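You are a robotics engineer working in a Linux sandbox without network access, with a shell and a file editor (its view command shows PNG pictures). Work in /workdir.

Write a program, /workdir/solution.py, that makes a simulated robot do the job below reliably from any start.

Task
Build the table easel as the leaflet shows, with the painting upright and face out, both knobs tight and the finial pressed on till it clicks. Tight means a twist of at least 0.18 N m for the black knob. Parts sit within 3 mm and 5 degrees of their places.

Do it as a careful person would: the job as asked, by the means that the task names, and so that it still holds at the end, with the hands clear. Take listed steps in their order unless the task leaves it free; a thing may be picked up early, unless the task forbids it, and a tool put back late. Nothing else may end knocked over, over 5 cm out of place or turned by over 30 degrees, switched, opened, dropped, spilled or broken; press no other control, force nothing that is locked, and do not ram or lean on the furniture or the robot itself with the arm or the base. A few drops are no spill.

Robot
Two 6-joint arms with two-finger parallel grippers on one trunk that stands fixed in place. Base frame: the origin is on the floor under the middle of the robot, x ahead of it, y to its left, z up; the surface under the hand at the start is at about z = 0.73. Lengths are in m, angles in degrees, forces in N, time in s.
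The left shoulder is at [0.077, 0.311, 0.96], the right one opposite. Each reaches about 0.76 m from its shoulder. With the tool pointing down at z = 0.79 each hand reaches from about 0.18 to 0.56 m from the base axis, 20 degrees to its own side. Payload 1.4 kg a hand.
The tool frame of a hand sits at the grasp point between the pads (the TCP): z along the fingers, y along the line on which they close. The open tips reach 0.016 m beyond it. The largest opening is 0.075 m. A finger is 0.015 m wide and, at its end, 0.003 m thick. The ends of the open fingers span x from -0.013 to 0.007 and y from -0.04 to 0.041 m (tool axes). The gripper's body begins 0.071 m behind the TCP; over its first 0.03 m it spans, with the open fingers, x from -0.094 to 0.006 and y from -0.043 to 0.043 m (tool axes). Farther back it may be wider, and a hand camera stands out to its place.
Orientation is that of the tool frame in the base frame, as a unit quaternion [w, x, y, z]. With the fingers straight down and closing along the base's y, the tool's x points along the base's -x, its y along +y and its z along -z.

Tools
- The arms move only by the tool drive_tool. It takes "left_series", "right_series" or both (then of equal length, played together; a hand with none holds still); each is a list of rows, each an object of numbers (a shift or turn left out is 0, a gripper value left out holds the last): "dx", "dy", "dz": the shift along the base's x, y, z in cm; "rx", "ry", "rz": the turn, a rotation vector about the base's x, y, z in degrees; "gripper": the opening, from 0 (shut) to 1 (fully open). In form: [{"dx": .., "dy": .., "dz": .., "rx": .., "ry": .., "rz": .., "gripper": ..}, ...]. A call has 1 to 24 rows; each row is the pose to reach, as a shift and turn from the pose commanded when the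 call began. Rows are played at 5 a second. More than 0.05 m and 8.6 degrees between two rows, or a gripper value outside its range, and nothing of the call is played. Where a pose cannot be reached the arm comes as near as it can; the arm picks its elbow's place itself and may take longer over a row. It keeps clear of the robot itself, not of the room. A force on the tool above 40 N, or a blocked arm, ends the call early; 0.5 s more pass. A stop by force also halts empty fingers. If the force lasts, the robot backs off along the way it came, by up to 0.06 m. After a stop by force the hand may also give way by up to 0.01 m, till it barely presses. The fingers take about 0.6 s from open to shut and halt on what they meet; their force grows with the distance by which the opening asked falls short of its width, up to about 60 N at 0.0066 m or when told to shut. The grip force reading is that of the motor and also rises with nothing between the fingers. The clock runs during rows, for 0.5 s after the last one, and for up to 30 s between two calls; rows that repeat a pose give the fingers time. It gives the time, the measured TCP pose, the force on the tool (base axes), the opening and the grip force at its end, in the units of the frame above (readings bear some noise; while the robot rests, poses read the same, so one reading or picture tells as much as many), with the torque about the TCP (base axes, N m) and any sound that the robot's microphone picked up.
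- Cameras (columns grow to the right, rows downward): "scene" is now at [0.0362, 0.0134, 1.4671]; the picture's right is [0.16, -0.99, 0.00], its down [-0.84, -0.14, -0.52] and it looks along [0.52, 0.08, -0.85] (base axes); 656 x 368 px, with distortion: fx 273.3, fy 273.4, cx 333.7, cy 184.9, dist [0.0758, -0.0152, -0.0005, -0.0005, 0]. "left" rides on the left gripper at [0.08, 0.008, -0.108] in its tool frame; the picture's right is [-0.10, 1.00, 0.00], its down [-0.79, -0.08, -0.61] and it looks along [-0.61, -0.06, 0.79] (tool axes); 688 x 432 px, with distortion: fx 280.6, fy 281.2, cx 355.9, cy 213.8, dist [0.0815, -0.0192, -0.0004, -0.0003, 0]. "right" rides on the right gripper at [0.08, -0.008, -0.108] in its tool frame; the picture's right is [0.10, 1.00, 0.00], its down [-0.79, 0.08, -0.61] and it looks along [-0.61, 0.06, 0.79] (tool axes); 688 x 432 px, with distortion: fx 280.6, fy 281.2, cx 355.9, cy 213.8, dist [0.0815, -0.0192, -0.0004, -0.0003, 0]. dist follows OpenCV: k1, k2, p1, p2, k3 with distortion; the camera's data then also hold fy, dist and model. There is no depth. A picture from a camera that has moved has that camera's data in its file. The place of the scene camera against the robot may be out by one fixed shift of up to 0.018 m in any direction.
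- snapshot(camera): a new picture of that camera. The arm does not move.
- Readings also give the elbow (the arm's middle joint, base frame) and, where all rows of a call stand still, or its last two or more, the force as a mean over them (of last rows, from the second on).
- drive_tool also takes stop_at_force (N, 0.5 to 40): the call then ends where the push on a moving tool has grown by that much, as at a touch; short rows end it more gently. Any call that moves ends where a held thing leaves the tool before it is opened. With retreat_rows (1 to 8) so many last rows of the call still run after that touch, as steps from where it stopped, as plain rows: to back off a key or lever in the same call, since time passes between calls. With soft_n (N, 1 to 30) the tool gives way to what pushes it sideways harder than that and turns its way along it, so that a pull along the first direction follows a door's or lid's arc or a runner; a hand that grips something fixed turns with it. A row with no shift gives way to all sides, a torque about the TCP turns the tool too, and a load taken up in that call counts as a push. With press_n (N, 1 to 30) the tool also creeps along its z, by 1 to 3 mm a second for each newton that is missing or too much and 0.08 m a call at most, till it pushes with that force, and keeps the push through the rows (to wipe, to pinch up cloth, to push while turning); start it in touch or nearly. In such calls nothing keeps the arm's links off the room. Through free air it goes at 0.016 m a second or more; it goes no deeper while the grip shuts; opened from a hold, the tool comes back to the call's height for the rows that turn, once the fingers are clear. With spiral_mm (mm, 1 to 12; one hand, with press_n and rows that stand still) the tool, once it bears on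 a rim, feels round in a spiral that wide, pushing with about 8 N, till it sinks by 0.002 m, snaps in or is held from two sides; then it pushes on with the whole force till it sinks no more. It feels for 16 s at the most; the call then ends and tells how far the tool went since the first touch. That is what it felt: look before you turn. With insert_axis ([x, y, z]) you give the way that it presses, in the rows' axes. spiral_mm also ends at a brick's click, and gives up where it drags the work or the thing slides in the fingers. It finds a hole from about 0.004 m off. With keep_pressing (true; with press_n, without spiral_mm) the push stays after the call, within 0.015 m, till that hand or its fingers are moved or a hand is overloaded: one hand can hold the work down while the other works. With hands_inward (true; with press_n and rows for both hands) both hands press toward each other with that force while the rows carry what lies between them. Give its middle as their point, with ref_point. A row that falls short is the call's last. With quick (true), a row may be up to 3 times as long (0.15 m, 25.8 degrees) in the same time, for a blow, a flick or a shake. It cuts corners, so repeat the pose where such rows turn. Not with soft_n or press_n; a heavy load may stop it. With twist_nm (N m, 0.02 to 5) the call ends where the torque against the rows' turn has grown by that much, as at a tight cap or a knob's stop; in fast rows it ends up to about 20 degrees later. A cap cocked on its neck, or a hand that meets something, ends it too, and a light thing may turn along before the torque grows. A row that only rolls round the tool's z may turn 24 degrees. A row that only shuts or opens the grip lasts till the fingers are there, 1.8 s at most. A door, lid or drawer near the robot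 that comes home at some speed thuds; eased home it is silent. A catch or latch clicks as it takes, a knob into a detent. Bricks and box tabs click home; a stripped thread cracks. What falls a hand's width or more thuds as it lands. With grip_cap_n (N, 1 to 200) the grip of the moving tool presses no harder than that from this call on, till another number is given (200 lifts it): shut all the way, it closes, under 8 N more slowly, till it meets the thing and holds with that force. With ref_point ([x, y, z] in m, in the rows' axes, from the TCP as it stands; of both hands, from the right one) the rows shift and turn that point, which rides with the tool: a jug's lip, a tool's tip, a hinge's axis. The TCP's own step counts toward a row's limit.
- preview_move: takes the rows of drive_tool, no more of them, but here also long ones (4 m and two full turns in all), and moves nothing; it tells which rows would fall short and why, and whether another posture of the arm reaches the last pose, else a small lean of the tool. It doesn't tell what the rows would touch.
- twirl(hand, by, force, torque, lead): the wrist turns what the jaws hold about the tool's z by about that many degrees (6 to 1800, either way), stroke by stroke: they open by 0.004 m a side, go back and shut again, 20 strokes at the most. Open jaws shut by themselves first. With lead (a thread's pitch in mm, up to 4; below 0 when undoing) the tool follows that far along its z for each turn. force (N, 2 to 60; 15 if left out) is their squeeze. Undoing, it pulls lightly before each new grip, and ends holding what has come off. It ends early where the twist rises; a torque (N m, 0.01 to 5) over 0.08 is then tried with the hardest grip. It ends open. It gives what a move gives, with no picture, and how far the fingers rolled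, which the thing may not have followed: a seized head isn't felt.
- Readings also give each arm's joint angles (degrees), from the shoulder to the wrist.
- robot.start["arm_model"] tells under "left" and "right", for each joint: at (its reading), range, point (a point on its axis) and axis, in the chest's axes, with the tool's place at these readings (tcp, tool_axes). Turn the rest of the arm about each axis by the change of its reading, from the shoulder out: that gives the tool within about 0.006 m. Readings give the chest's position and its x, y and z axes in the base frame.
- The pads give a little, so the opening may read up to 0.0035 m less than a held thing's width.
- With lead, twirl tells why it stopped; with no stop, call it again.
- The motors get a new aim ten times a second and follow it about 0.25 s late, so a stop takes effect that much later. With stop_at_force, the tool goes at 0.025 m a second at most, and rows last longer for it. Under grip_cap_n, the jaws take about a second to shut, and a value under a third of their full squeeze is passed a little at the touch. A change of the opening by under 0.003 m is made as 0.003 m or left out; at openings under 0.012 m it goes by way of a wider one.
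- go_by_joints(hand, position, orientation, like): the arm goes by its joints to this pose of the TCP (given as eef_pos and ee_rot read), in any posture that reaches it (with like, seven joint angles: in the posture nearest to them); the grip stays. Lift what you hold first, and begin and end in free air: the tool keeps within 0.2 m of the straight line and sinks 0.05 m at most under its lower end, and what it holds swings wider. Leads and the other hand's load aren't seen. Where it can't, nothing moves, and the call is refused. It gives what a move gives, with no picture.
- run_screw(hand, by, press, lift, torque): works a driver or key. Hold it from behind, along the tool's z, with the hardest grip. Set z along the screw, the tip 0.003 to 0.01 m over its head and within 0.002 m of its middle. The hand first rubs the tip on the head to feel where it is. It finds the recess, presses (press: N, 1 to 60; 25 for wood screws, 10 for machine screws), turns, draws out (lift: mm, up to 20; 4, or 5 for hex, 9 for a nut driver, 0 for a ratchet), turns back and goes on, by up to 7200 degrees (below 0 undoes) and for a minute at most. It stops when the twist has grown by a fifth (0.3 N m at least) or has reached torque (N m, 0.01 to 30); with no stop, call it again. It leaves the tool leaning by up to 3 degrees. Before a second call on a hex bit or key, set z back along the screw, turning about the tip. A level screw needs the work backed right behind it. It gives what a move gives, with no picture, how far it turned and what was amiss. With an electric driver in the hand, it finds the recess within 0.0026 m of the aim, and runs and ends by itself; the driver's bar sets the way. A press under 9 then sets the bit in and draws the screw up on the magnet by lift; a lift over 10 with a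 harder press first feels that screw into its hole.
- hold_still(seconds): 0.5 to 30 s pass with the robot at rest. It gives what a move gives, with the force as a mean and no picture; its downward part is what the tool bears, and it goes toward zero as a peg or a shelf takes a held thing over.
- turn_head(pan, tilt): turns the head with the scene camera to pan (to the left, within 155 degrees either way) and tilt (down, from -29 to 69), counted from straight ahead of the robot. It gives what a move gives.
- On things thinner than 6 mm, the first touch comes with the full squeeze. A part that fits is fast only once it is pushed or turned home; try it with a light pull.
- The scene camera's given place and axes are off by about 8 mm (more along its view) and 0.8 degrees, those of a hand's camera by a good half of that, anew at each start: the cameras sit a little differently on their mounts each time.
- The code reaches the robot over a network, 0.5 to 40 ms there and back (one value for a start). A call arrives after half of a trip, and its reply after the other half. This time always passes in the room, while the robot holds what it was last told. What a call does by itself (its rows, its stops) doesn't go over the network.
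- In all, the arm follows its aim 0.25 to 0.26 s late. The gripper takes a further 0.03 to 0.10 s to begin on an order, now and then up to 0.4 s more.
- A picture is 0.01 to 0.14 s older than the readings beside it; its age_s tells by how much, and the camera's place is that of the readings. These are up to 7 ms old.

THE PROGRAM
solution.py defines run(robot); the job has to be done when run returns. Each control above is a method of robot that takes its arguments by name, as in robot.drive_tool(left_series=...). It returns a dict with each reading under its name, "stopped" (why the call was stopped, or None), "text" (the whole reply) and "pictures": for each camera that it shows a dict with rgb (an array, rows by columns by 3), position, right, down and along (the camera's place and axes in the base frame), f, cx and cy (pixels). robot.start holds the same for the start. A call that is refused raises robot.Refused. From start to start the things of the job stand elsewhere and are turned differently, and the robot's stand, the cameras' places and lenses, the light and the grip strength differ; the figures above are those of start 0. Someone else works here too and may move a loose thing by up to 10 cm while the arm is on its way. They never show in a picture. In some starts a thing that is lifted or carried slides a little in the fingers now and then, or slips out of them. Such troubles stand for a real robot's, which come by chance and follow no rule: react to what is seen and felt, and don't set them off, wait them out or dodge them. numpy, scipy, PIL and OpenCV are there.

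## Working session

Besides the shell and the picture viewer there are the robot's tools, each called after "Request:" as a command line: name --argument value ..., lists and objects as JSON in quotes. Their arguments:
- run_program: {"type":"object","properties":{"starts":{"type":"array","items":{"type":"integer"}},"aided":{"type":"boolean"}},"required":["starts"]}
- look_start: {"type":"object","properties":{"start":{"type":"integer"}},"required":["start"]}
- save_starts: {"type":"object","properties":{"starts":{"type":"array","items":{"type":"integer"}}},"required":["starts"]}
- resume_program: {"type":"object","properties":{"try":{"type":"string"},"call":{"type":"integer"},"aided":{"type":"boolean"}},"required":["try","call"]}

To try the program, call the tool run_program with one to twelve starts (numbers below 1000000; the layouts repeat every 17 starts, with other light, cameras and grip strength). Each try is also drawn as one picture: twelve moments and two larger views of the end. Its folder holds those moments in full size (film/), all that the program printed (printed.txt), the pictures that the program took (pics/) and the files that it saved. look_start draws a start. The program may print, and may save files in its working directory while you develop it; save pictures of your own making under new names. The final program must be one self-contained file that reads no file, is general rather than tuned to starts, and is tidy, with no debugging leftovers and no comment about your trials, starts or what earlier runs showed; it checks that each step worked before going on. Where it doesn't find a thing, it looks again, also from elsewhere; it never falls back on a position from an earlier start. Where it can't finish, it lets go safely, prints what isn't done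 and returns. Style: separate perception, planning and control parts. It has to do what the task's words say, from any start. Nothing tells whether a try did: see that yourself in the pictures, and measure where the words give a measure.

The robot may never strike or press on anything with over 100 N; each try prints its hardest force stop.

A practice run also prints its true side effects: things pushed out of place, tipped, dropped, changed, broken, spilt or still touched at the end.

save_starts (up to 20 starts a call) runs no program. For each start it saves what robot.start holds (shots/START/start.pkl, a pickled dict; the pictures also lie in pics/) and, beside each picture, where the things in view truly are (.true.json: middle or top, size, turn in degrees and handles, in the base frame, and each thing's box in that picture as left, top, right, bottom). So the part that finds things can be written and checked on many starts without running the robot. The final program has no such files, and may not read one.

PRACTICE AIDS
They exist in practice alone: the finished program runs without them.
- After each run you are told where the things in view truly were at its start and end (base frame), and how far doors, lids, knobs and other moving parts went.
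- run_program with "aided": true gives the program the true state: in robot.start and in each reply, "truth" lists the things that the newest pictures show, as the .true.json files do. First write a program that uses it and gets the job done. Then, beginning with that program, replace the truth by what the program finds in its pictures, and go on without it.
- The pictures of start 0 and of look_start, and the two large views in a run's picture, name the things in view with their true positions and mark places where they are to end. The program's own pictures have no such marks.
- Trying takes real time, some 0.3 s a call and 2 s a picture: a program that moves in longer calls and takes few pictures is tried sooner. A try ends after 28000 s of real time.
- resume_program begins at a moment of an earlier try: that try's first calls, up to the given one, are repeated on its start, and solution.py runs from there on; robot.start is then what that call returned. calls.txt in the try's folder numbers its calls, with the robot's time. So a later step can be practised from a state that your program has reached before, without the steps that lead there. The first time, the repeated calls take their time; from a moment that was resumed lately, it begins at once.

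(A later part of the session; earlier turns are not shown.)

```bash
cd /workdir/dev; cat src/j_routes.py src/c3_steps.py
```

```text
# ======================================================================
# Planning, part 3: which hand takes a part how, and whether it has to change hands
# ======================================================================

BACK_OFF = 40 * MM
STAND_OFF = 22 * MM
TAKING_SLACK = 12 * MM
LEAVING_SLACK = 7 * MM
DEAD_END = 12.0
SHOVE, RUN_UP = 45 * MM, 12 * MM
FINGERTIP = shift(z=15 * MM)


@dataclass(eq=False)
class Berth:
    """Where a part is taken or put: its pose (or several), the shift that brings it clear, and extra costs."""
    pose: np.ndarray
    clear: np.ndarray
    slack: float
    weigh: object = None
    grasps: dict = None

    @property
    def stations(self):
        """The tool's way: (motion in the room, motion in its own axes, slack of the fingers). The first three are its ends."""
        count = math.ceil(np.linalg.norm(self.clear) / 0.03)
        return ([(np.eye(4), shift(z=-back), self.slack) for back in (0, BACK_OFF)]
                + [(shift(*self.clear * k / count), np.eye(4), 0.0) for k in range(count, -1, -1)])


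@dataclass(eq=False)
class Route:
    """The grasp to begin with, and the part's next pose: its goal, a meeting with the other hand, or the table.

    For a shove, there is no grasp, and the poses are those between which the tool goes.
    """
    cost: float
    hand: Hand
    grasp: Grasps
    then: str
    pose: np.ndarray
    next_grasp: Grasps = None


def resting(T, kind, slack=TAKING_SLACK):
    """The berth of a part that lies somewhere. No finger goes under it."""
    return Berth(T, Z * (0.045 if kind.name == "painting" else 0.03), slack,
                 lambda tools, cost: np.where(np.abs(tools[..., 2, 1]) < 0.5, cost, np.inf))


def shoved(thing, point, way):
    """The poses through which a part goes, roughly, when a point of it is pushed along the table."""
    poses = [thing.pose]
    for k in range(4):
        here = point + k * way / 4
        arm = (here - apply(poses[-1], thing.shape.middle)) * (1, 1, 0)
        angle = np.cross(arm, way / 4)[2] / (arm @ arm + thing.shape.radius ** 2 / 4)
        poses.append(shift(*here + way / 4) @ turn_z(angle) @ shift(*-here) @ poses[-1])
    return np.array(poses)


def stroke_lengths(cost):
    """For each spin of a round part, how many further ones, clockwise, are workable too."""
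    workable, length = np.isfinite(cost), np.zeros(cost.shape, int)
    for k in range(1, 14):
        workable = workable & np.isfinite(np.roll(cost, k, axis=-2))
        length += workable
    return length


def goal_of(step, easel):
    """The berth at which a step's part is let go."""
    out = easel[:3, :3] @ step.out

    def weigh(tools, cost):
        slant = 1 - np.abs(tools[..., :3, :3] @ unit(TOOL_OFFSET) @ out)
        if step.kind.name == "knob":
            length = stroke_lengths(cost)
            return np.where(length >= 4, cost + 10 / np.maximum(length, 1) + slant, np.inf)
        return cost + 3 * slant if step.kind.name in ("peg", "finial") else cost

    return Berth(easel @ step.lifted(0), out * (step.travel + STAND_OFF), LEAVING_SLACK, weigh)


def room_cost(room):
    return 0.9 * np.exp(-room / (12 * DEG))


def gap_cost(gap):
    return 1.2 * np.exp(-gap / (2.5 * MM))


def cheapest(routes):
    return min((route for route in routes if route), key=lambda route: route.cost, default=None)


class RoutePlanner(MotionPlanner):
    def __init__(self, world):
        super().__init__(world)
        self.failures = []

    def dislike(self, hand, tools):
        """An extra cost for poses of the tool near those at which the hand has failed."""
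        cost = np.zeros(len(tools))
        for failed in (tool for who, tool in self.failures if who is hand):
            apart = (tools - failed)[:, :3] / (0.5, 0.5, 0.5, 15 * MM)
            cost += 4 * np.exp(-np.sum(apart ** 2, (1, 2)))
        return np.minimum(cost, 7.5)

    def rate(self, hand, kind, grasps, berth, space, lenient=False):
        """The cost of working at the berth, for each of its poses, each look-alike pose and each grasp."""
        tools = berth.pose[..., None, None, :, :] @ kind.alike()[:, None] @ grasps.tool
        flat, width = tools.reshape(-1, 4, 4), np.broadcast_to(grasps.width, tools.shape[:-2]).ravel()
        stations = berth.stations
        room, gap = np.full((2, len(flat)), np.inf)
        live = np.arange(len(flat))
        for before, after, _ in stations[:3]:
            postures = hand.rough_joints(before @ flat[live] @ after)
            room[live] = np.minimum(room[live], joint_room(postures))
            live = live[room[live] > (0.5 if lenient else 4) * DEG]
        for every, (before, after, slack) in itertools.product((7, 1), stations):
            for across in np.unique(width[live]):
                some = live[width[live] == across]
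                frames = hand.frames_for(before @ flat[some] @ after)
                balls = hand_balls(min(across + slack, FULL_OPENING))[::-every]
                gap[some] = np.minimum(gap[some], space.clearance(arm_balls(frames, balls), 0.012))
            live = live[gap[live] > (-1.5 if lenient else 1.0) * MM]
        cost = np.full(len(flat), np.inf)
        cost[live] = room_cost(room[live]) + gap_cost(gap[live]) + self.dislike(hand, flat[live])
        cost = cost.reshape(tools.shape[:-2])
        return berth.weigh(tools, cost) if berth.weigh else cost

    def takers(self, thing, space):
        """For each hand, the grasps by which it can take the part where it lies, or the one it has."""
        if thing.holder:
            grasp = Grasps(inverse(thing.local)[None], np.array([thing.width]), np.zeros(1))
            return {hand: grasp.pick(slice(int(hand is thing.holder))) for hand in self.world.hands.values()}
        grasps, alike, found = grasps_of(thing.kind), thing.kind.alike(), {}
        for hand in self.world.hands.values():
            cost = self.rate(hand, thing.kind, grasps, resting(thing.pose, thing.kind), space)
            if np.isfinite(cost).sum() < 40:
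                cost = np.minimum(cost, 1.5 + self.rate(hand, thing.kind, grasps, resting(thing.pose, thing.kind, LEAVING_SLACK), space))
            found[hand] = Grasps(alike[cost.argmin(0)] @ grasps.tool, grasps.width, None).costing(grasps.cost + cost.min(0))
        return found

    def opening_round(self, hand, thing, tool, width):
        """How wide to open the fingers for a grasp: less where there is little room."""
        balls = arm_balls(hand.frames_for(thing.pose @ tool), hand_balls(width + TAKING_SLACK))
        return width + (LEAVING_SLACK if self.space(without=thing).clearance(balls) < 0.3 * MM else TAKING_SLACK)

    def finishers(self, kind, goal, space):
        """For each hand, the grasps by which it can put the part at the goal."""
        if goal.grasps is None:
            grasps = grasps_of(kind)
            goal.grasps = {hand: grasps.costing(grasps.cost + self.rate(hand, kind, grasps, goal, space).min(0))
                           for hand in self.world.hands.values()}
        return goal.grasps

    def direct(self, hand, kind, grasps, goal, space, lenient):
        if not len(grasps):
            return None
        cost = self.rate(hand, kind, grasps, goal, space, lenient) + grasps.cost
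        like, best = np.unravel_index(cost.argmin(), cost.shape)
        if np.isfinite(cost.min()):
            return Route(cost.min(), hand, grasps.pick([best]), "goal", goal.pose @ kind.alike()[like])

    @functools.cache
    def meeting_postures(self, hand):
        """Postures that put a hand where the other one can come, too."""
        postures = self.random.uniform(JOINT_LOW, JOINT_HIGH, (400000, 6))
        postures = postures[(joint_room(postures) > 14 * DEG) & (np.abs(postures[:, 0] - 25 * DEG) < 65 * DEG)]
        x, y, z = tool_at(hand.name, postures)[:, :3, 3].T
        return postures[(np.abs(x - 0.4) < 0.16) & (np.abs(y) < 0.25) & (np.abs(z - 1.0) < 0.17)][:2500]

    def by_other_hand(self, giver, kind, gives, takes, space):
        """The best way to pass the part from one hand to the other."""
        taker, drawn_back = self.world.other(giver), shift(z=-BACK_OFF)
        if not len(gives) or not len(takes):
            return None
        postures = self.meeting_postures(giver)
        postures = postures[space.clearance(arm_balls(giver.frames_at(postures), hand_balls(0.05)[::-3]), 0.05) > 2.5 * LEEWAY]
        tools = giver.frames_at(postures)[:, 6]
        own_room = np.minimum(joint_room(postures), joint_room(giver.rough_joints(tools @ drawn_back)))
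        gives, takes = gives.variety(24), takes.variety(60).moved(kind.alike(30 * DEG))
        options = []
        for a, (give, width, cost) in enumerate(zip(gives.tool, gives.width, gives.cost)):
            hand = Space(hand_shapes(give, width + LEAVING_SLACK))
            gap = np.array([hand.clearance(place_balls(takes.tool, hand_balls(across + TAKING_SLACK)), 0.02, table=False)
                            for across in (takes.width.min(), takes.width.max())]).min(0)
            fitting = takes.costing(np.where(gap > 4 * MM, takes.cost + np.exp(-gap / (8 * MM)), np.inf)).variety(10)
            for b, take in enumerate(fitting.tool):
                second = tools @ inverse(give) @ take
                room = np.minimum(own_room, joint_room(taker.rough_joints(second)))
                live = np.flatnonzero(room > 7 * DEG)
                room = np.minimum(room[live], joint_room(taker.rough_joints(second[live] @ drawn_back)))
                live, room = live[room > 7 * DEG], room[room > 7 * DEG]
                total = cost + fitting.cost[b] + room_cost(room) + 2 * (tools[live, 2, 3] - 0.85) + self.dislike(taker, second[live])
                options += [(total[k], a, fitting.pick([b]), live[k]) for k in np.argsort(total)[:4]]
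        for cost, a, take, k in sorted(options, key=lambda option: option[0])[:120]:
            part = tools[k] @ inverse(gives.tool[a])
            frames = taker.frames_for(part @ take.tool @ np.array([np.eye(4), drawn_back]))
            first = Space(arm_shapes(giver.frames_at(postures[k]), gives.width[a])[2:])
            balls = arm_balls(frames, hand_balls(FULL_OPENING))
            if (min(space.clearance(balls, 0.05).min(), space.clearance(place_balls(part, kind.balls), 0.05)) > 2 * LEEWAY
                    and first.clearance(arm_balls(frames, BODY_BALLS)).min() > 12 * MM):
                return Route(cost + 2.0, giver, gives.pick([a]), "other hand", part, take)

    def there_and_back(self, hand, kind, gives, finishes, space):
        """A way to pass the part to the other hand, so that this one can take it anew."""
        between, routes = grasps_of(kind).variety(40), []
        for k in range(len(between) if len(gives) and len(finishes) else 0):
            back = self.by_other_hand(self.world.other(hand), kind, between.pick([k]), finishes, space)
            there = back and self.by_other_hand(hand, kind, gives, between.pick([k]), space)
            if there:
                there.cost += back.cost
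                routes.append(there)
        return cheapest(routes)

    def free_spots(self, kind, space, count):
        """Poses in which the part could lie on the bare table."""
        spots = np.array([shift(x, y, TABLE_Z) @ turn_z(yaw) @ kind.rests[int(rest * kind.steady)] for x, y, yaw, rest in
                          self.random.uniform((0.22, -0.45, 0, 0), (0.52, 0.45, 2 * math.pi, 1), (12 * count, 4))])
        return spots[space.clearance(place_balls(spots, kind.balls), table=False) > 0.02][:count]

    def by_table(self, kind, takers, finishers, space):
        """The best way to put the part down so that it can be taken anew, if possible by one of the finishers."""
        spots = self.free_spots(kind, space, 30 if kind.is_round else 150)
        if not len(spots):
            return None
        berth, onward, routes = resting(spots, kind), np.full(len(spots), DEAD_END), []
        for hand, grasps in finishers.items():
            if len(grasps):
                grasps = grasps.variety(20)
                onward = np.minimum(onward, (self.rate(hand, kind, grasps, berth, space) + grasps.cost).min((1, 2)))
        for hand, grasps in takers.items():
            if len(grasps):
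                grasps = grasps.variety(20)
                cost = self.rate(hand, kind, grasps, berth, space) + grasps.cost + onward[:, None, None]
                spot, like, best = np.unravel_index(cost.argmin(), cost.shape)
                if np.isfinite(cost.min()):
                    routes.append(Route(cost.min() + 1.5, hand, grasps.pick([best]), "table", spots[spot] @ kind.alike()[like]))
        return cheapest(routes)

    def pushes(self, hand, thing, space, by_hook, count=4000):
        """Pairs of the tool's poses between which the shut fingertips can push at a side of the part, or drag it by a hole."""
        outward = unit((thing.middle - hand.shoulder.pose[:3, 3]) * (1, 1, 0))
        aside = self.random.normal(size=(2, count, 3)) * (1, 1, 0)
        if by_hook:
            points, ways = self.random.choice(apply(thing.pose, np.multiply(thing.kind.hooks, MM)), count), unit(0.5 * aside[0] - outward)
        else:
            points, normals = apply(thing.pose, thing.shape.skin), thing.shape.skin_normal @ thing.pose[:3, :3].T
            highest = min(points[:, 2].max() - 4 * MM, points[:, 2].min() + 18 * MM)
            spot = self.random.choice(np.flatnonzero((np.abs(normals[:, 2]) < 0.5) & (points[:, 2] < highest)), count)
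            ways = -unit(normals[spot] * (1, 1, 0))
            points = points[spot] - RUN_UP * ways
        slant = self.random.uniform(0, 1.2, (count, 1)) * outward + 0.35 * aside[1]
        tools = np.repeat((frame(slant - Z, self.random.normal(size=(count, 3)), points) @ inverse(FINGERTIP))[:, None], 6, 1)
        tools[..., :3, 3] += np.linspace(0, SHOVE + 8 * MM, 6)[:, None] * ways[:, None]
        tools = np.concatenate([shift(z=0.03) @ tools[:, [0, -1]], tools], 1)
        tools = tools[joint_room(hand.rough_joints(tools)).min(1) > 4 * DEG][:400]
        balls = arm_balls(hand.frames_for(tools), hand_balls(0.0))
        own_gap = Space([(thing.shape, shift(z=-13 * MM * by_hook) @ thing.pose)]).clearance(balls[:, [0, 2]], 0.01)
        return tools[np.minimum(space.clearance(balls, 0.01).min(1), own_gap.min(1)) > 2.5 * MM][:, [2, -1]]

    def by_shove(self, thing, space):
        """The best way to push or drag a part that no hand can take toward a place where one can."""
        routes, grasps = [], grasps_of(thing.kind).variety(300)
        for hand, by_hook in itertools.product(self.world.hands.values(), {False, bool(thing.kind.hooks)}):
            pushes, shoulder = self.pushes(hand, thing, space, by_hook), hand.shoulder.pose[:3, 3]
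            tips, costs = (pushes @ FINGERTIP)[..., :3, 3], self.dislike(hand, pushes[:, 0]) + 2 * pushes[:, 0, 2, 2]
            for k in distinct(tips.reshape(-1, 6), -costs, 10 * MM, 25):
                way = unit(tips[k, 1] - tips[k, 0])
                poses = shoved(thing, tips[k, 0] + RUN_UP * way, SHOVE * way)
                gaps = space.clearance(place_balls(shift(z=4 * MM) @ poses, thing.kind.balls), table=False)
                choices = np.isfinite(self.rate(hand, thing.kind, grasps, resting(poses[-1], thing.kind), space)).sum()
                nearer = np.linalg.norm(thing.middle - shoulder) - np.linalg.norm(apply(poses[-1], thing.shape.middle) - shoulder)
                if gaps.min() > min(gaps[0], 0) - 1.5 * MM and (choices > 2 or nearer > 10 * MM):
                    routes.append(Route(2 * DEAD_END + costs[k] - 10 * nearer - math.log(1 + choices), hand, None, "shove", pushes[k]))
        return cheapest(routes)

    def route(self, thing, goal):
        """The best way to get the part from where it is to the goal, or None."""
        kind, space = thing.kind, self.space(without=thing)
        takers = self.takers(thing, space)
        best = cheapest(self.direct(hand, kind, grasps, goal, space, thing.holder is not None) for hand, grasps in takers.items())
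        if best is None or best.cost > (8.5 if thing.holder else 4.5):
            finishers = self.finishers(kind, goal, space)
            best = cheapest([best, self.by_table(kind, takers, finishers, space)] + [
                self.by_other_hand(hand, kind, grasps, finishers[self.world.other(hand)], space)
                for hand, grasps in takers.items() if kind.passable])
            if kind.passable and (best is None or best.cost > DEAD_END):
                best = cheapest([best] + [self.there_and_back(hand, kind, grasps, finishers[hand], space)
                                          for hand, grasps in takers.items()])
            if best is None and not thing.holder and any(map(len, finishers.values())):
                best = self.by_shove(thing, space)
        return best

    def best_finisher(self, thing):
        """The hand that can best work on a part that sits in the easel, the tool's pose in the part's axes, and the width."""
        goal, space = goal_of(thing.place, self.world.one("base").pose @ EASEL), self.space(without=thing)
        goal.clear = thing.pose[:3, 3] - goal.pose[:3, 3]
        best = cheapest(self.direct(hand, thing.kind, grasps_of(thing.kind), goal, space, False) for hand in self.world.hands.values())
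        if best is None:
            raise Setback(f"no hand can reach the {thing.place.name}")
        return best.hand, inverse(goal.pose) @ best.pose @ best.grasp.tool[0], best.grasp.width[0]

    def easiest(self, things, goal):
        """That one of some like parts which is the easiest to get to the goal, and its route."""
        routes = {thing: self.route(thing, goal) for thing in things}
        best = cheapest(routes.values())
        if best is None:
            raise Setback(f"no hand can reach the {things[0].kind.name}")
        return next(thing for thing in things if routes[thing] is best), best
# ======================================================================
# The leaflet: which part goes where, in the easel's axes
# ======================================================================

@dataclass(eq=False)
class Step:
    """A part comes from direction `out`; its `tips` meet the `hosts`, and `travel` later it is let go at `release`."""
    name: str
    kind: Kind
    place: np.ndarray
    hosts: tuple = ()
    travel: float = 0.0
    tips: np.ndarray = None
    out: np.ndarray = None
    release: np.ndarray = None

    def lifted(self, height):
        return shift(*self.out * height) @ (self.place if self.release is None else self.release)


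def leaflet():
    steps = [Step("base", KINDS["base"], inverse(EASEL))]

    def add(name, place, hosts, travel, tips=((0, 0, 0),), out=Z):
        steps.append(Step(name, KINDS[name.split()[-1]], place, tuple(hosts), travel * MM, np.multiply(tips, MM), out))
        return steps[-1]

    sides = {"left": -PITCH, "right": PITCH}
    mast = add("mast", at_mm(z=-32), steps[:1], 32)
    uprights = [add(f"{side} upright", at_mm(x, 0, -32), steps[:1], 32) for side, x in sides.items()]
    for (side, x), upright in zip(sides.items(), uprights):
        add(f"{side} peg", at_mm(x, 0, 22) @ turn_x(-90 * DEG), [upright], 32, [(0, 0, 24)], -Y)
    ledge = add("ledge", at_mm(z=27), uprights, 193, [(x, 0, 0) for x in sides.values()])
    painting = add("painting", at_mm(0, -16, 41), [ledge], 7, [(-85, -8, 0), (85, -8, 0)])
    painting.release = at_mm(0, -25, 41) @ turn_x(10 * DEG) @ at_mm(0, 8, 0)
    add("holder", at_mm(z=151), [mast], 69)
    add("rail", at_mm(z=194), uprights, 31, [(x, 0, -7) for x in sides.values()])
    for (side, x), upright in zip(sides.items(), uprights):
        add(f"{side} collar", at_mm(x, 0, 205.5), [upright], 17, [(0, 0, -4.5)])
    for (side, x), upright in zip(sides.items(), uprights):
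        add(f"{side} knob", at_mm(x, 0, 210), [upright], 8)
    add("finial", at_mm(z=209), [mast], 11)
    return steps


STEPS = leaflet()
```

```bash
cd /workdir/dev; cat src/f1_world.py; cat r5.py; cat devtail.py; cat build.py; cat sh1.py
```

```text
# ======================================================================
# Perception, part 3: the belief about arms, cameras and things (a Kalman filter)
# ======================================================================

def spread(shifts_mm, turns_deg):
    """A pose's covariance from standard deviations along and about its axes."""
    return np.diag(np.r_[np.broadcast_to(shifts_mm, 3) * MM, np.broadcast_to(turns_deg, 3) * DEG] ** 2)


def spread_at(T, reference, covariance):
    """A covariance that is given in the axes of `reference`, in those of T."""
    A = adjoint(inverse(T) @ reference)
    return A @ covariance @ A.T


def on_a_level(T, shift_mm, turn_deg, height_mm=0.0, tilt_deg=0.0):
    """The covariance of a pose that may be off mainly along the table."""
    return spread_at(T, pose(None, T[:3, 3]), spread((shift_mm, shift_mm, height_mm), (tilt_deg, tilt_deg, turn_deg)))


class Node:
    """Something with an uncertain pose, given in the axes of its parent (None: the room)."""

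    surprises = spread(3, 0.3)

    def __init__(self, slot, parent, local):
        self.slot, self.parent, self.local = slot, parent, local

    @property
    def pose(self):
        return self.local if self.parent is None else self.parent.pose @ self.local

    def slope(self, size):
        """Its step, in its own axes, per change of the filter's state: 6 x size."""
        G = np.zeros((6, size)) if self.parent is None else adjoint(inverse(self.local)) @ self.parent.slope(size)
        G[:, self.slot] += np.eye(6)
        return G

    def correct(self, change):
        self.local = self.local @ nudge(change[self.slot])


class Thing(Node):
    def __init__(self, slot, kind):
        super().__init__(slot, None, None)
        self.kind, self.shape = kind, kind.shape
        self.place, self.width, self.fast, self.way_round_known = None, 0.0, False, False

    @property
    def known(self):
        return self.root.local is not None

    @property
    def holder(self):
        return self.parent if isinstance(self.parent, Hand) else None

    @property
    def root(self):
        return self.parent.root if isinstance(self.parent, Thing) else self

    @property
    def middle(self):
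        return apply(self.pose, self.shape.middle)

    def slipping(self, shift_mm, turn_deg):
        """The covariance of a slip in the fingers; round parts pivot between the pads more easily."""
        pivot = turn_deg * (2.2 if self.kind.is_round else 1)
        return spread_at(self.pose, self.holder.pose, spread(np.multiply((1, 0.2, 1), shift_mm), (turn_deg / 3, pivot, turn_deg / 3)))

    @property
    def surprises(self):
        """The covariance of a slip in the fingers, or of a nudge."""
        if self.holder:
            return self.slipping(4, 7)
        if self.place and self.place.hosts:
            return spread((0.4, 0.4, 3.5), 0.5) if self.kind.name == "peg" else spread(1.5, 0.8)
        if self.kind.lies_flat:
            return on_a_level(self.pose, 4, 1.5)
        return on_a_level(self.pose, 4, min(25, 0.25 / self.shape.radius), 1, 2)


class Hand:
    """Where a hand truly is: its shoulder sits a little askew, and each joint is off its reading by a sum of five terms."""

    # Rows: fixed offset, bend per N m, play on gravity's side, play on the side it came from, the rest.
    USUAL = DEG * np.array([[0, 0, 0, 0, 0, 0], [0, 0.04, 0.04, 0.35, 0.45, 0], [0, 0, 0, 0.13, 0.12, 0.04],
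                            [-0.17, -0.09, -0.02, -0.04, -0.05, -0.06], [0, 0, 0, 0, 0, 0]])
    DOUBT = DEG * np.array([[0.5, 0.6, 0.6, 2.2, 2.0, 2.2], [0, 0.03, 0.05, 0.15, 0.3, 0.2], [0, 0, 0, 0.07, 0.1, 0.07],
                            [0.03, 0.04, 0.04, 0.04, 0.04, 0.04], [0.06, 0.06, 0.07, 0.08, 0.09, 0.09]])

    surprises = np.diag((DOUBT * np.array([[0.3], [0.3], [0.3], [0.0], [3.0]])).ravel() ** 2)

    def __init__(self, slot, name):
        self.slot, self.name = slot, name
        self.local = self.USUAL.copy()
        self.q, self.came_from, self.opening, self.load = None, np.zeros(6), FULL_OPENING, 0.0
        self.shoulder, self.camera, self.lens, self._cache = None, None, None, (None,)

    @property
    def askew(self):
        return self.shoulder.local @ inverse(SHOULDER[self.name])

    def terms(self, q, came_from=0.0):
        torques = gravity_torques(self.name, q, self.load)
        ones = np.ones_like(torques)
        return np.stack([ones, torques, np.tanh(torques / 0.04), came_from * ones, ones], -2)

    def errors(self, q):
        return np.sum(self.terms(q) * self.local, -2)

    def frames_at(self, q):
        """The true poses of the links at these joint readings."""
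        return self.askew @ link_frames(self.name, q + self.errors(q))

    def frames_for(self, T):
        """The poses of the links when the tool is at T."""
        return self.askew @ link_frames(self.name, joints_for(self.name, inverse(self.askew) @ T))

    def rough_joints(self, T):
        return joints_for(self.name, inverse(self.askew) @ T) - self.local[0]

    def joints_to_reach(self, T):
        """The joint readings at which the tool truly is at T."""
        near = self.rough_joints(T)
        return near + self.local[0] - self.errors(near)

    def _now(self):
        key = (self.q.tobytes(), self.came_from.tobytes(), self.local.tobytes(), self.shoulder.local.tobytes(), self.load)
        if key != self._cache[0]:
            terms = self.terms(self.q, self.came_from)
            true = self.q + np.sum(terms * self.local, 0)
            self._cache = key, self.askew @ link_frames(self.name, true), (jacobian(self.name, true)[:, None] * terms).reshape(6, -1)
        return self._cache

    @property
    def frames(self):
        return self._now()[1]

    @property
    def pose(self):
        return self.frames[6]

    def slope(self, size):
        G = np.zeros((6, size))
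        G[:, self.slot], G[:, self.shoulder.slot] = self._now()[2], adjoint(inverse(self.pose) @ self.shoulder.local)
        return G

    def correct(self, change):
        self.local = self.local + change[self.slot].reshape(5, 6)


class World:
    """All nodes, with one covariance over their errors."""

    def __init__(self):
        self.cov, self.nodes = np.zeros((0, 0)), []
        self.room, self.clutter = [(MOUNT, np.eye(4)), (TRUNK, np.eye(4))], None
        self.hands = {name: self._add(Hand, np.diag(Hand.DOUBT.ravel() ** 2), name) for name in HANDS}
        for name, hand in self.hands.items():
            hand.shoulder = self._add(Node, spread((8, 3, 3), (0.3, 0.6, 0.3)), None, SHOULDER[name] @ turn_y(-0.8 * DEG))
            hand.camera = self._add(Node, spread((3, 3, 5.5), 0.35), hand, CAMERA_MOUNT[name])
        self.head, self.lens = (self._add(Node, np.zeros((6, 6)), None, np.eye(4)) for _ in range(2))
        self.things = [self._add(Thing, np.zeros((6, 6)), kind)
                       for name, kind in KINDS.items() for _ in range(HOW_MANY[name])]
        self.origin = self._add(Node, np.zeros((6, 6)), None, np.eye(4))

    def _add(self, node_type, covariance, *arguments):
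        size = len(self.cov)
        self.cov = block_diag(self.cov, covariance)
        self.nodes.append(node_type(slice(size, len(self.cov)), *arguments))
        return self.nodes[-1]

    def all(self, name):
        return [thing for thing in self.things if thing.kind.name == name]

    def one(self, name):
        return self.all(name)[0]

    def other(self, hand):
        return self.hands[OTHER[hand.name]]

    def at(self, step):
        return next((thing for thing in self.things if thing.place is step), None)

    def misplacement(self, step):
        """How far a step's part is from where it belongs on its hosts."""
        places = [self.at(host).pose @ inverse(host.place) @ step.place for host in step.hosts]
        return np.linalg.norm(self.at(step).middle - np.mean([apply(T, step.kind.shape.middle) for T in places], 0))

    def held_by(self, hand):
        return next((thing for thing in self.things if thing.parent is hand), None)

    def values(self):
        return [node.local for node in self.nodes]

    def restore(self, values):
        for node, local in zip(self.nodes, values):
            node.local = local

    def correct(self, change):
        for node in self.nodes:
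            if node.local is not None:
                node.correct(change)

    def put(self, node, T, covariance, parent=None, tied_to=None):
        """Sets a node's pose anew. With `tied_to`, it also shares that node's present error."""
        node.parent, node.local = parent, T if parent is None else inverse(parent.pose) @ T
        G = np.zeros((6, len(self.cov)))
        if tied_to is not None:
            G = self.slope(tied_to, None, T) - (0 if parent is None else self.slope(parent, None, T))
        shared = G @ self.cov
        self.cov[node.slot, :], self.cov[:, node.slot] = shared, shared.T
        self.cov[node.slot, node.slot] = shared @ G.T + covariance

    def relabel(self, thing, motion):
        """Describes a thing by one of its look-alike poses."""
        thing.local, A = thing.local @ motion, adjoint(inverse(motion))
        self.cov[thing.slot, :] = A @ self.cov[thing.slot, :]
        self.cov[:, thing.slot] = self.cov[:, thing.slot] @ A.T

    def forget(self, thing):
        self.put(thing, None, np.zeros((6, 6)))
        thing.way_round_known = False

    def loosen(self, node, covariance):
        self.cov[node.slot, node.slot] += covariance

    def slope(self, node, seen_from, T=None):
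        """The step of a node against another (or the room), in the axes of T, per change of the state."""
        back = inverse(node.pose if T is None else T)
        G = adjoint(back @ node.pose) @ node.slope(len(self.cov))
        return G if seen_from is None else G - adjoint(back @ seen_from.pose) @ seen_from.slope(len(self.cov))

    def doubt(self, node, seen_from, T=None):
        G = self.slope(node, seen_from, T)
        return G @ self.cov @ G.T

    def assume(self, node, T, covariance, axes):
        """Takes in that a node is at T along and about some of T's axes."""
        G, miss = self.slope(node, None, T)[axes], -step_between(T, node.pose)[axes]
        gain = self.cov @ G.T @ np.linalg.inv(G @ self.cov @ G.T + covariance[np.ix_(axes, axes)])
        self.correct(gain @ miss)
        self.cov = self.cov - gain @ G @ self.cov

    def arm_moved(self, hand, q, came_from):
        """Takes in new joint readings; what was known of the last term fades with the way gone."""
        if hand.q is not None:
            way = np.abs(q - hand.q)
            kept = np.exp(-0.15 * np.minimum(way / DEG, 1) - np.linalg.norm(way) / (40 * DEG))
            rest = np.arange(hand.slot.stop - 6, hand.slot.stop)
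            hand.local = np.r_[hand.local[:4], hand.local[4:] * kept]
            self.cov[rest, :] *= kept[:, None]
            self.cov[:, rest] *= kept
            self.cov[rest, rest] += (1 - kept ** 2) * Hand.DOUBT[4] ** 2
        hand.q, hand.came_from = q, came_from


def run(robot):
    try:
        job=Job(Proxy(robot));job.world.logged=True
        if RESUME: job.site=resume(job.rig).get('site');job.scouting.surveyed=True
        job.run();checkpoint(job.rig,'end')
        for st in STEPS[1:]:
            t=job.world.at(st)
            if t: note('FINAL',st.name,six(step_between(job.base.pose@EASEL@st.place,t.pose)),'%.1f'%(job.world.misplacement(st)*1e3))
    except Exception: traceback.print_exc(file=__import__('sys').stdout)
    save_trace()
import pickle, base64, zlib, time, traceback
np.set_printoptions(precision=2, suppress=True, linewidth=200)
TRACE = []
CLOCK = [0.0]
LOG = [None]
def note(*a): print("%6.1f" % CLOCK[0], *a, flush=True, file=LOG[0])
def six(d): return "[%.1f %.1f %.1f|%.1f %.1f %.1f]" % (*(d[:3] * 1e3), *(d[3:] / DEG))
def dump(w):
    idx = lambda n: None if n is None else w.nodes.index(n)
    return dict(cov=w.cov.copy(), local=[None if n.local is None else n.local.copy() for n in w.nodes], parent=[idx(getattr(n, "parent", None)) for n in w.nodes],
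                things=[(None if t.place is None else STEPS.index(t.place), t.width) for t in w.things],
                hands={k: (h.q, h.came_from, h.opening, h.load, dict(h.lens.__dict__)) for k, h in w.hands.items()},
                fast=[t.fast for t in w.things], clutter=getattr(getattr(w, "clutter", None), "heights", None))
def load(w, d):
    n = len(d["cov"]); w.cov = np.zeros_like(w.cov); w.cov[:n, :n] = d["cov"]
    for n, l, p in zip(w.nodes, d["local"], d["parent"]):
        n.local = l
        if not isinstance(n, Hand): n.parent = None if p is None else w.nodes[p]
    for t, (p, wd) in zip(w.things, d["things"]): t.place, t.width = None if p is None else STEPS[p], wd
    for k, h in w.hands.items():
        h.q, h.came_from, h.opening, h.load, L = d["hands"][k]; h.lens = Lens.__new__(Lens); h.lens.__dict__.update(L)
    for t, f in zip(w.things, d.get("fast", ())): t.fast = f
    if d.get("clutter") is not None: w.clutter = Clutter(d["clutter"])
    return w
def tell_truth(count, truth):
    base = [t for t in truth if t["name"] == "easel base"]
    if base:
        B = inverse(shift(*base[0]["centre"][:2], TABLE_Z) @ turn_z(base[0]["yaw"] * DEG) @ EASEL)
        near = [(t["name"].split()[-1], (apply(B, t["centre"]) * 1e3).round().astype(int).tolist()) for t in truth if t["name"] in ("stop peg", "landscape painting")]
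        near = sorted(n for n in near if np.abs(n[1][:2]).max() < 90 and abs(n[1][1]) < 25)
        key = np.r_[np.array(base[0]["centre"][:2]) * 1e3, [v for n in near for v in n[1]]]
        if len(key) != len(TOLD[0]) or np.abs(key - TOLD[0]).max() > 1.5:
            TOLD[0] = key; note("  TRUE #%d" % count, base[0]["centre"][:2], base[0]["yaw"], *near)
TOLD = [np.zeros(0)]
class Proxy:
    def __init__(s, r):
        LOG[0] = open("log.txt", "w"); s._r = r; s.start = r.start; s.Refused = r.Refused; s.count = 0; s.truth = r.start.get("truth")
        if RESUME: s.start = dict(r.hold_still(seconds=0.5), pictures={k: r.snapshot(camera=k)["pictures"][k] for k in ("left", "right")})
    def __getattr__(s, k):
        def f(*a, **kw):
            r = getattr(s._r, k)(*a, **kw); s.count += 1; CLOCK[0] = r.get("clock", CLOCK[0])
            if r.get("truth"): s.truth = r["truth"]; TRACE.append(("truth", s.count, r["truth"])); tell_truth(s.count, r["truth"])
            snd = [l for l in r.get("text", "").split("\n") if "sound" in l.lower() or "heard" in l.lower() or "click" in l.lower() or "thud" in l.lower()]
            if snd: note("  SOUND", snd)
            return r
        return f
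def checkpoint(rig, tag, **more):
    pickle.dump(dict(world=dump(rig.world), aim={h.name: a for h, a in rig.aim.items()}, trim={h.name: a for h, a in rig.trim.items()}, count=rig.robot.count, **more), open("cp%04d.pkl" % rig.robot.count, "wb"))
    note("CHECKPOINT", rig.robot.count, tag)
def resume(rig):
    d = pickle.loads(zlib.decompress(base64.b64decode(RESUME))); load(rig.world, d["world"]); rig.robot.count = d["count"] + 3
    for k, h in rig.world.hands.items(): rig.aim[h], rig.trim[h] = d["aim"][k], d["trim"][k]
    return d
def save_trace():
    for t in TRACE:
        if t[0] == "look": t[2]["cov"] = t[2]["cov"].astype(np.float64)
        if t[0] == "move": t[7].pop("pictures", None); t[7].pop("truth", None)
    pickle.dump(TRACE, open("trace.pkl", "wb"))
DEPTH = [0]
def _logged(name, describe):
    plain = getattr(World, name)
    def f(w, *a, **k):
        if not DEPTH[0] and getattr(w, "logged", False) and a[0] is not w.lens and "match_loosely" not in [x.name for x in traceback.extract_stack(limit=3)]: TRACE.append(("op", name, w.nodes.index(a[0])) + describe(w, *a, **k))
        DEPTH[0] += 1
        try: return plain(w, *a, **k)
        finally: DEPTH[0] -= 1
    setattr(World, name, f)
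_ix = lambda w, n: None if n is None else w.nodes.index(n)
_logged("put", lambda w, n, T, c, parent=None, tied_to=None: (T if T is None or tied_to is None else inverse(tied_to.pose) @ T, c, _ix(w, parent), _ix(w, tied_to)))
_logged("loosen", lambda w, n, c: (c,))
_logged("relabel", lambda w, n, m: (m,))
_logged("arm_moved", lambda w, n, q, c: (q, c))
"""build.py: lib.py only | build.py exp.py [cp.pkl]: dev solution | build.py final: clean solution"""
import glob,sys,py_compile,os,zlib,base64
os.chdir('/workdir/dev')
src=''.join(open(f).read().rstrip('\n')+'\n\n\n' for f in sorted(glob.glob('src/*.py'))).rstrip('\n')+'\n'
tail='\n\n'+open('devtail.py').read()
open('lib.py','w').write(src+tail);py_compile.compile('lib.py',doraise=True)
a=sys.argv[1:]
if a==['final']:
    import re
    out=''.join(l for l in src.splitlines(True) if not l.rstrip().endswith('# DEV'))
    out=re.sub(r'\n\n\n(?=    )','\n\n',out);out=re.sub(r'\n{4,}','\n\n\n',out)
elif a:
    cp=[f for f in a if f.endswith('.pkl')]
    out=src+tail+'\nRESUME=%r\n'%(base64.b64encode(zlib.compress(open(cp[0],'rb').read())) if cp else None)+''.join('\n\n'+open(f).read() for f in a if f.endswith('.py'))
if a: open('../solution.py','w').write(out);py_compile.compile('../solution.py',doraise=True)
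print(src.count('\n'),'lines')
from tools import *
import sys
w=load(World(),pickle.load(open(sys.argv[1],'rb'))['world']);P=SitePlanner(w);t=w.one(sys.argv[2]);space=P.space(without=t)
print(t.pose.round(3),(inverse(w.one('tray').pose)@t.pose).round(3))
for hand in w.hands.values():
    pushes=P.pushes(hand,t,space);tips=(pushes@FINGERTIP)[...,:3,3];print(hand.name,len(pushes))
    grasps=grasps_of(t.kind).variety(300)
    for k in distinct(tips.reshape(-1,6),np.zeros(len(tips)),10*MM,25):
        way=unit(tips[k,1]-tips[k,0]);poses=shoved(t,tips[k,0]+12*MM*way,SHOVE*way)
        gaps=space.clearance(place_balls(shift(z=2*MM)@poses,t.kind.balls),table=False)
        cost=P.rate(hand,t.kind,grasps,resting(poses[-1],t.kind),space)
        print((apply(inverse(t.pose),tips[k,0])*1e3).round(),way[:2],(gaps*1e3).round(),np.isfinite(cost).sum(),'%.3f'%np.linalg.norm(apply(poses[-1],t.shape.middle)-hand.shoulder.pose[:3,3]),round(heading(poses[-1])/DEG))
```

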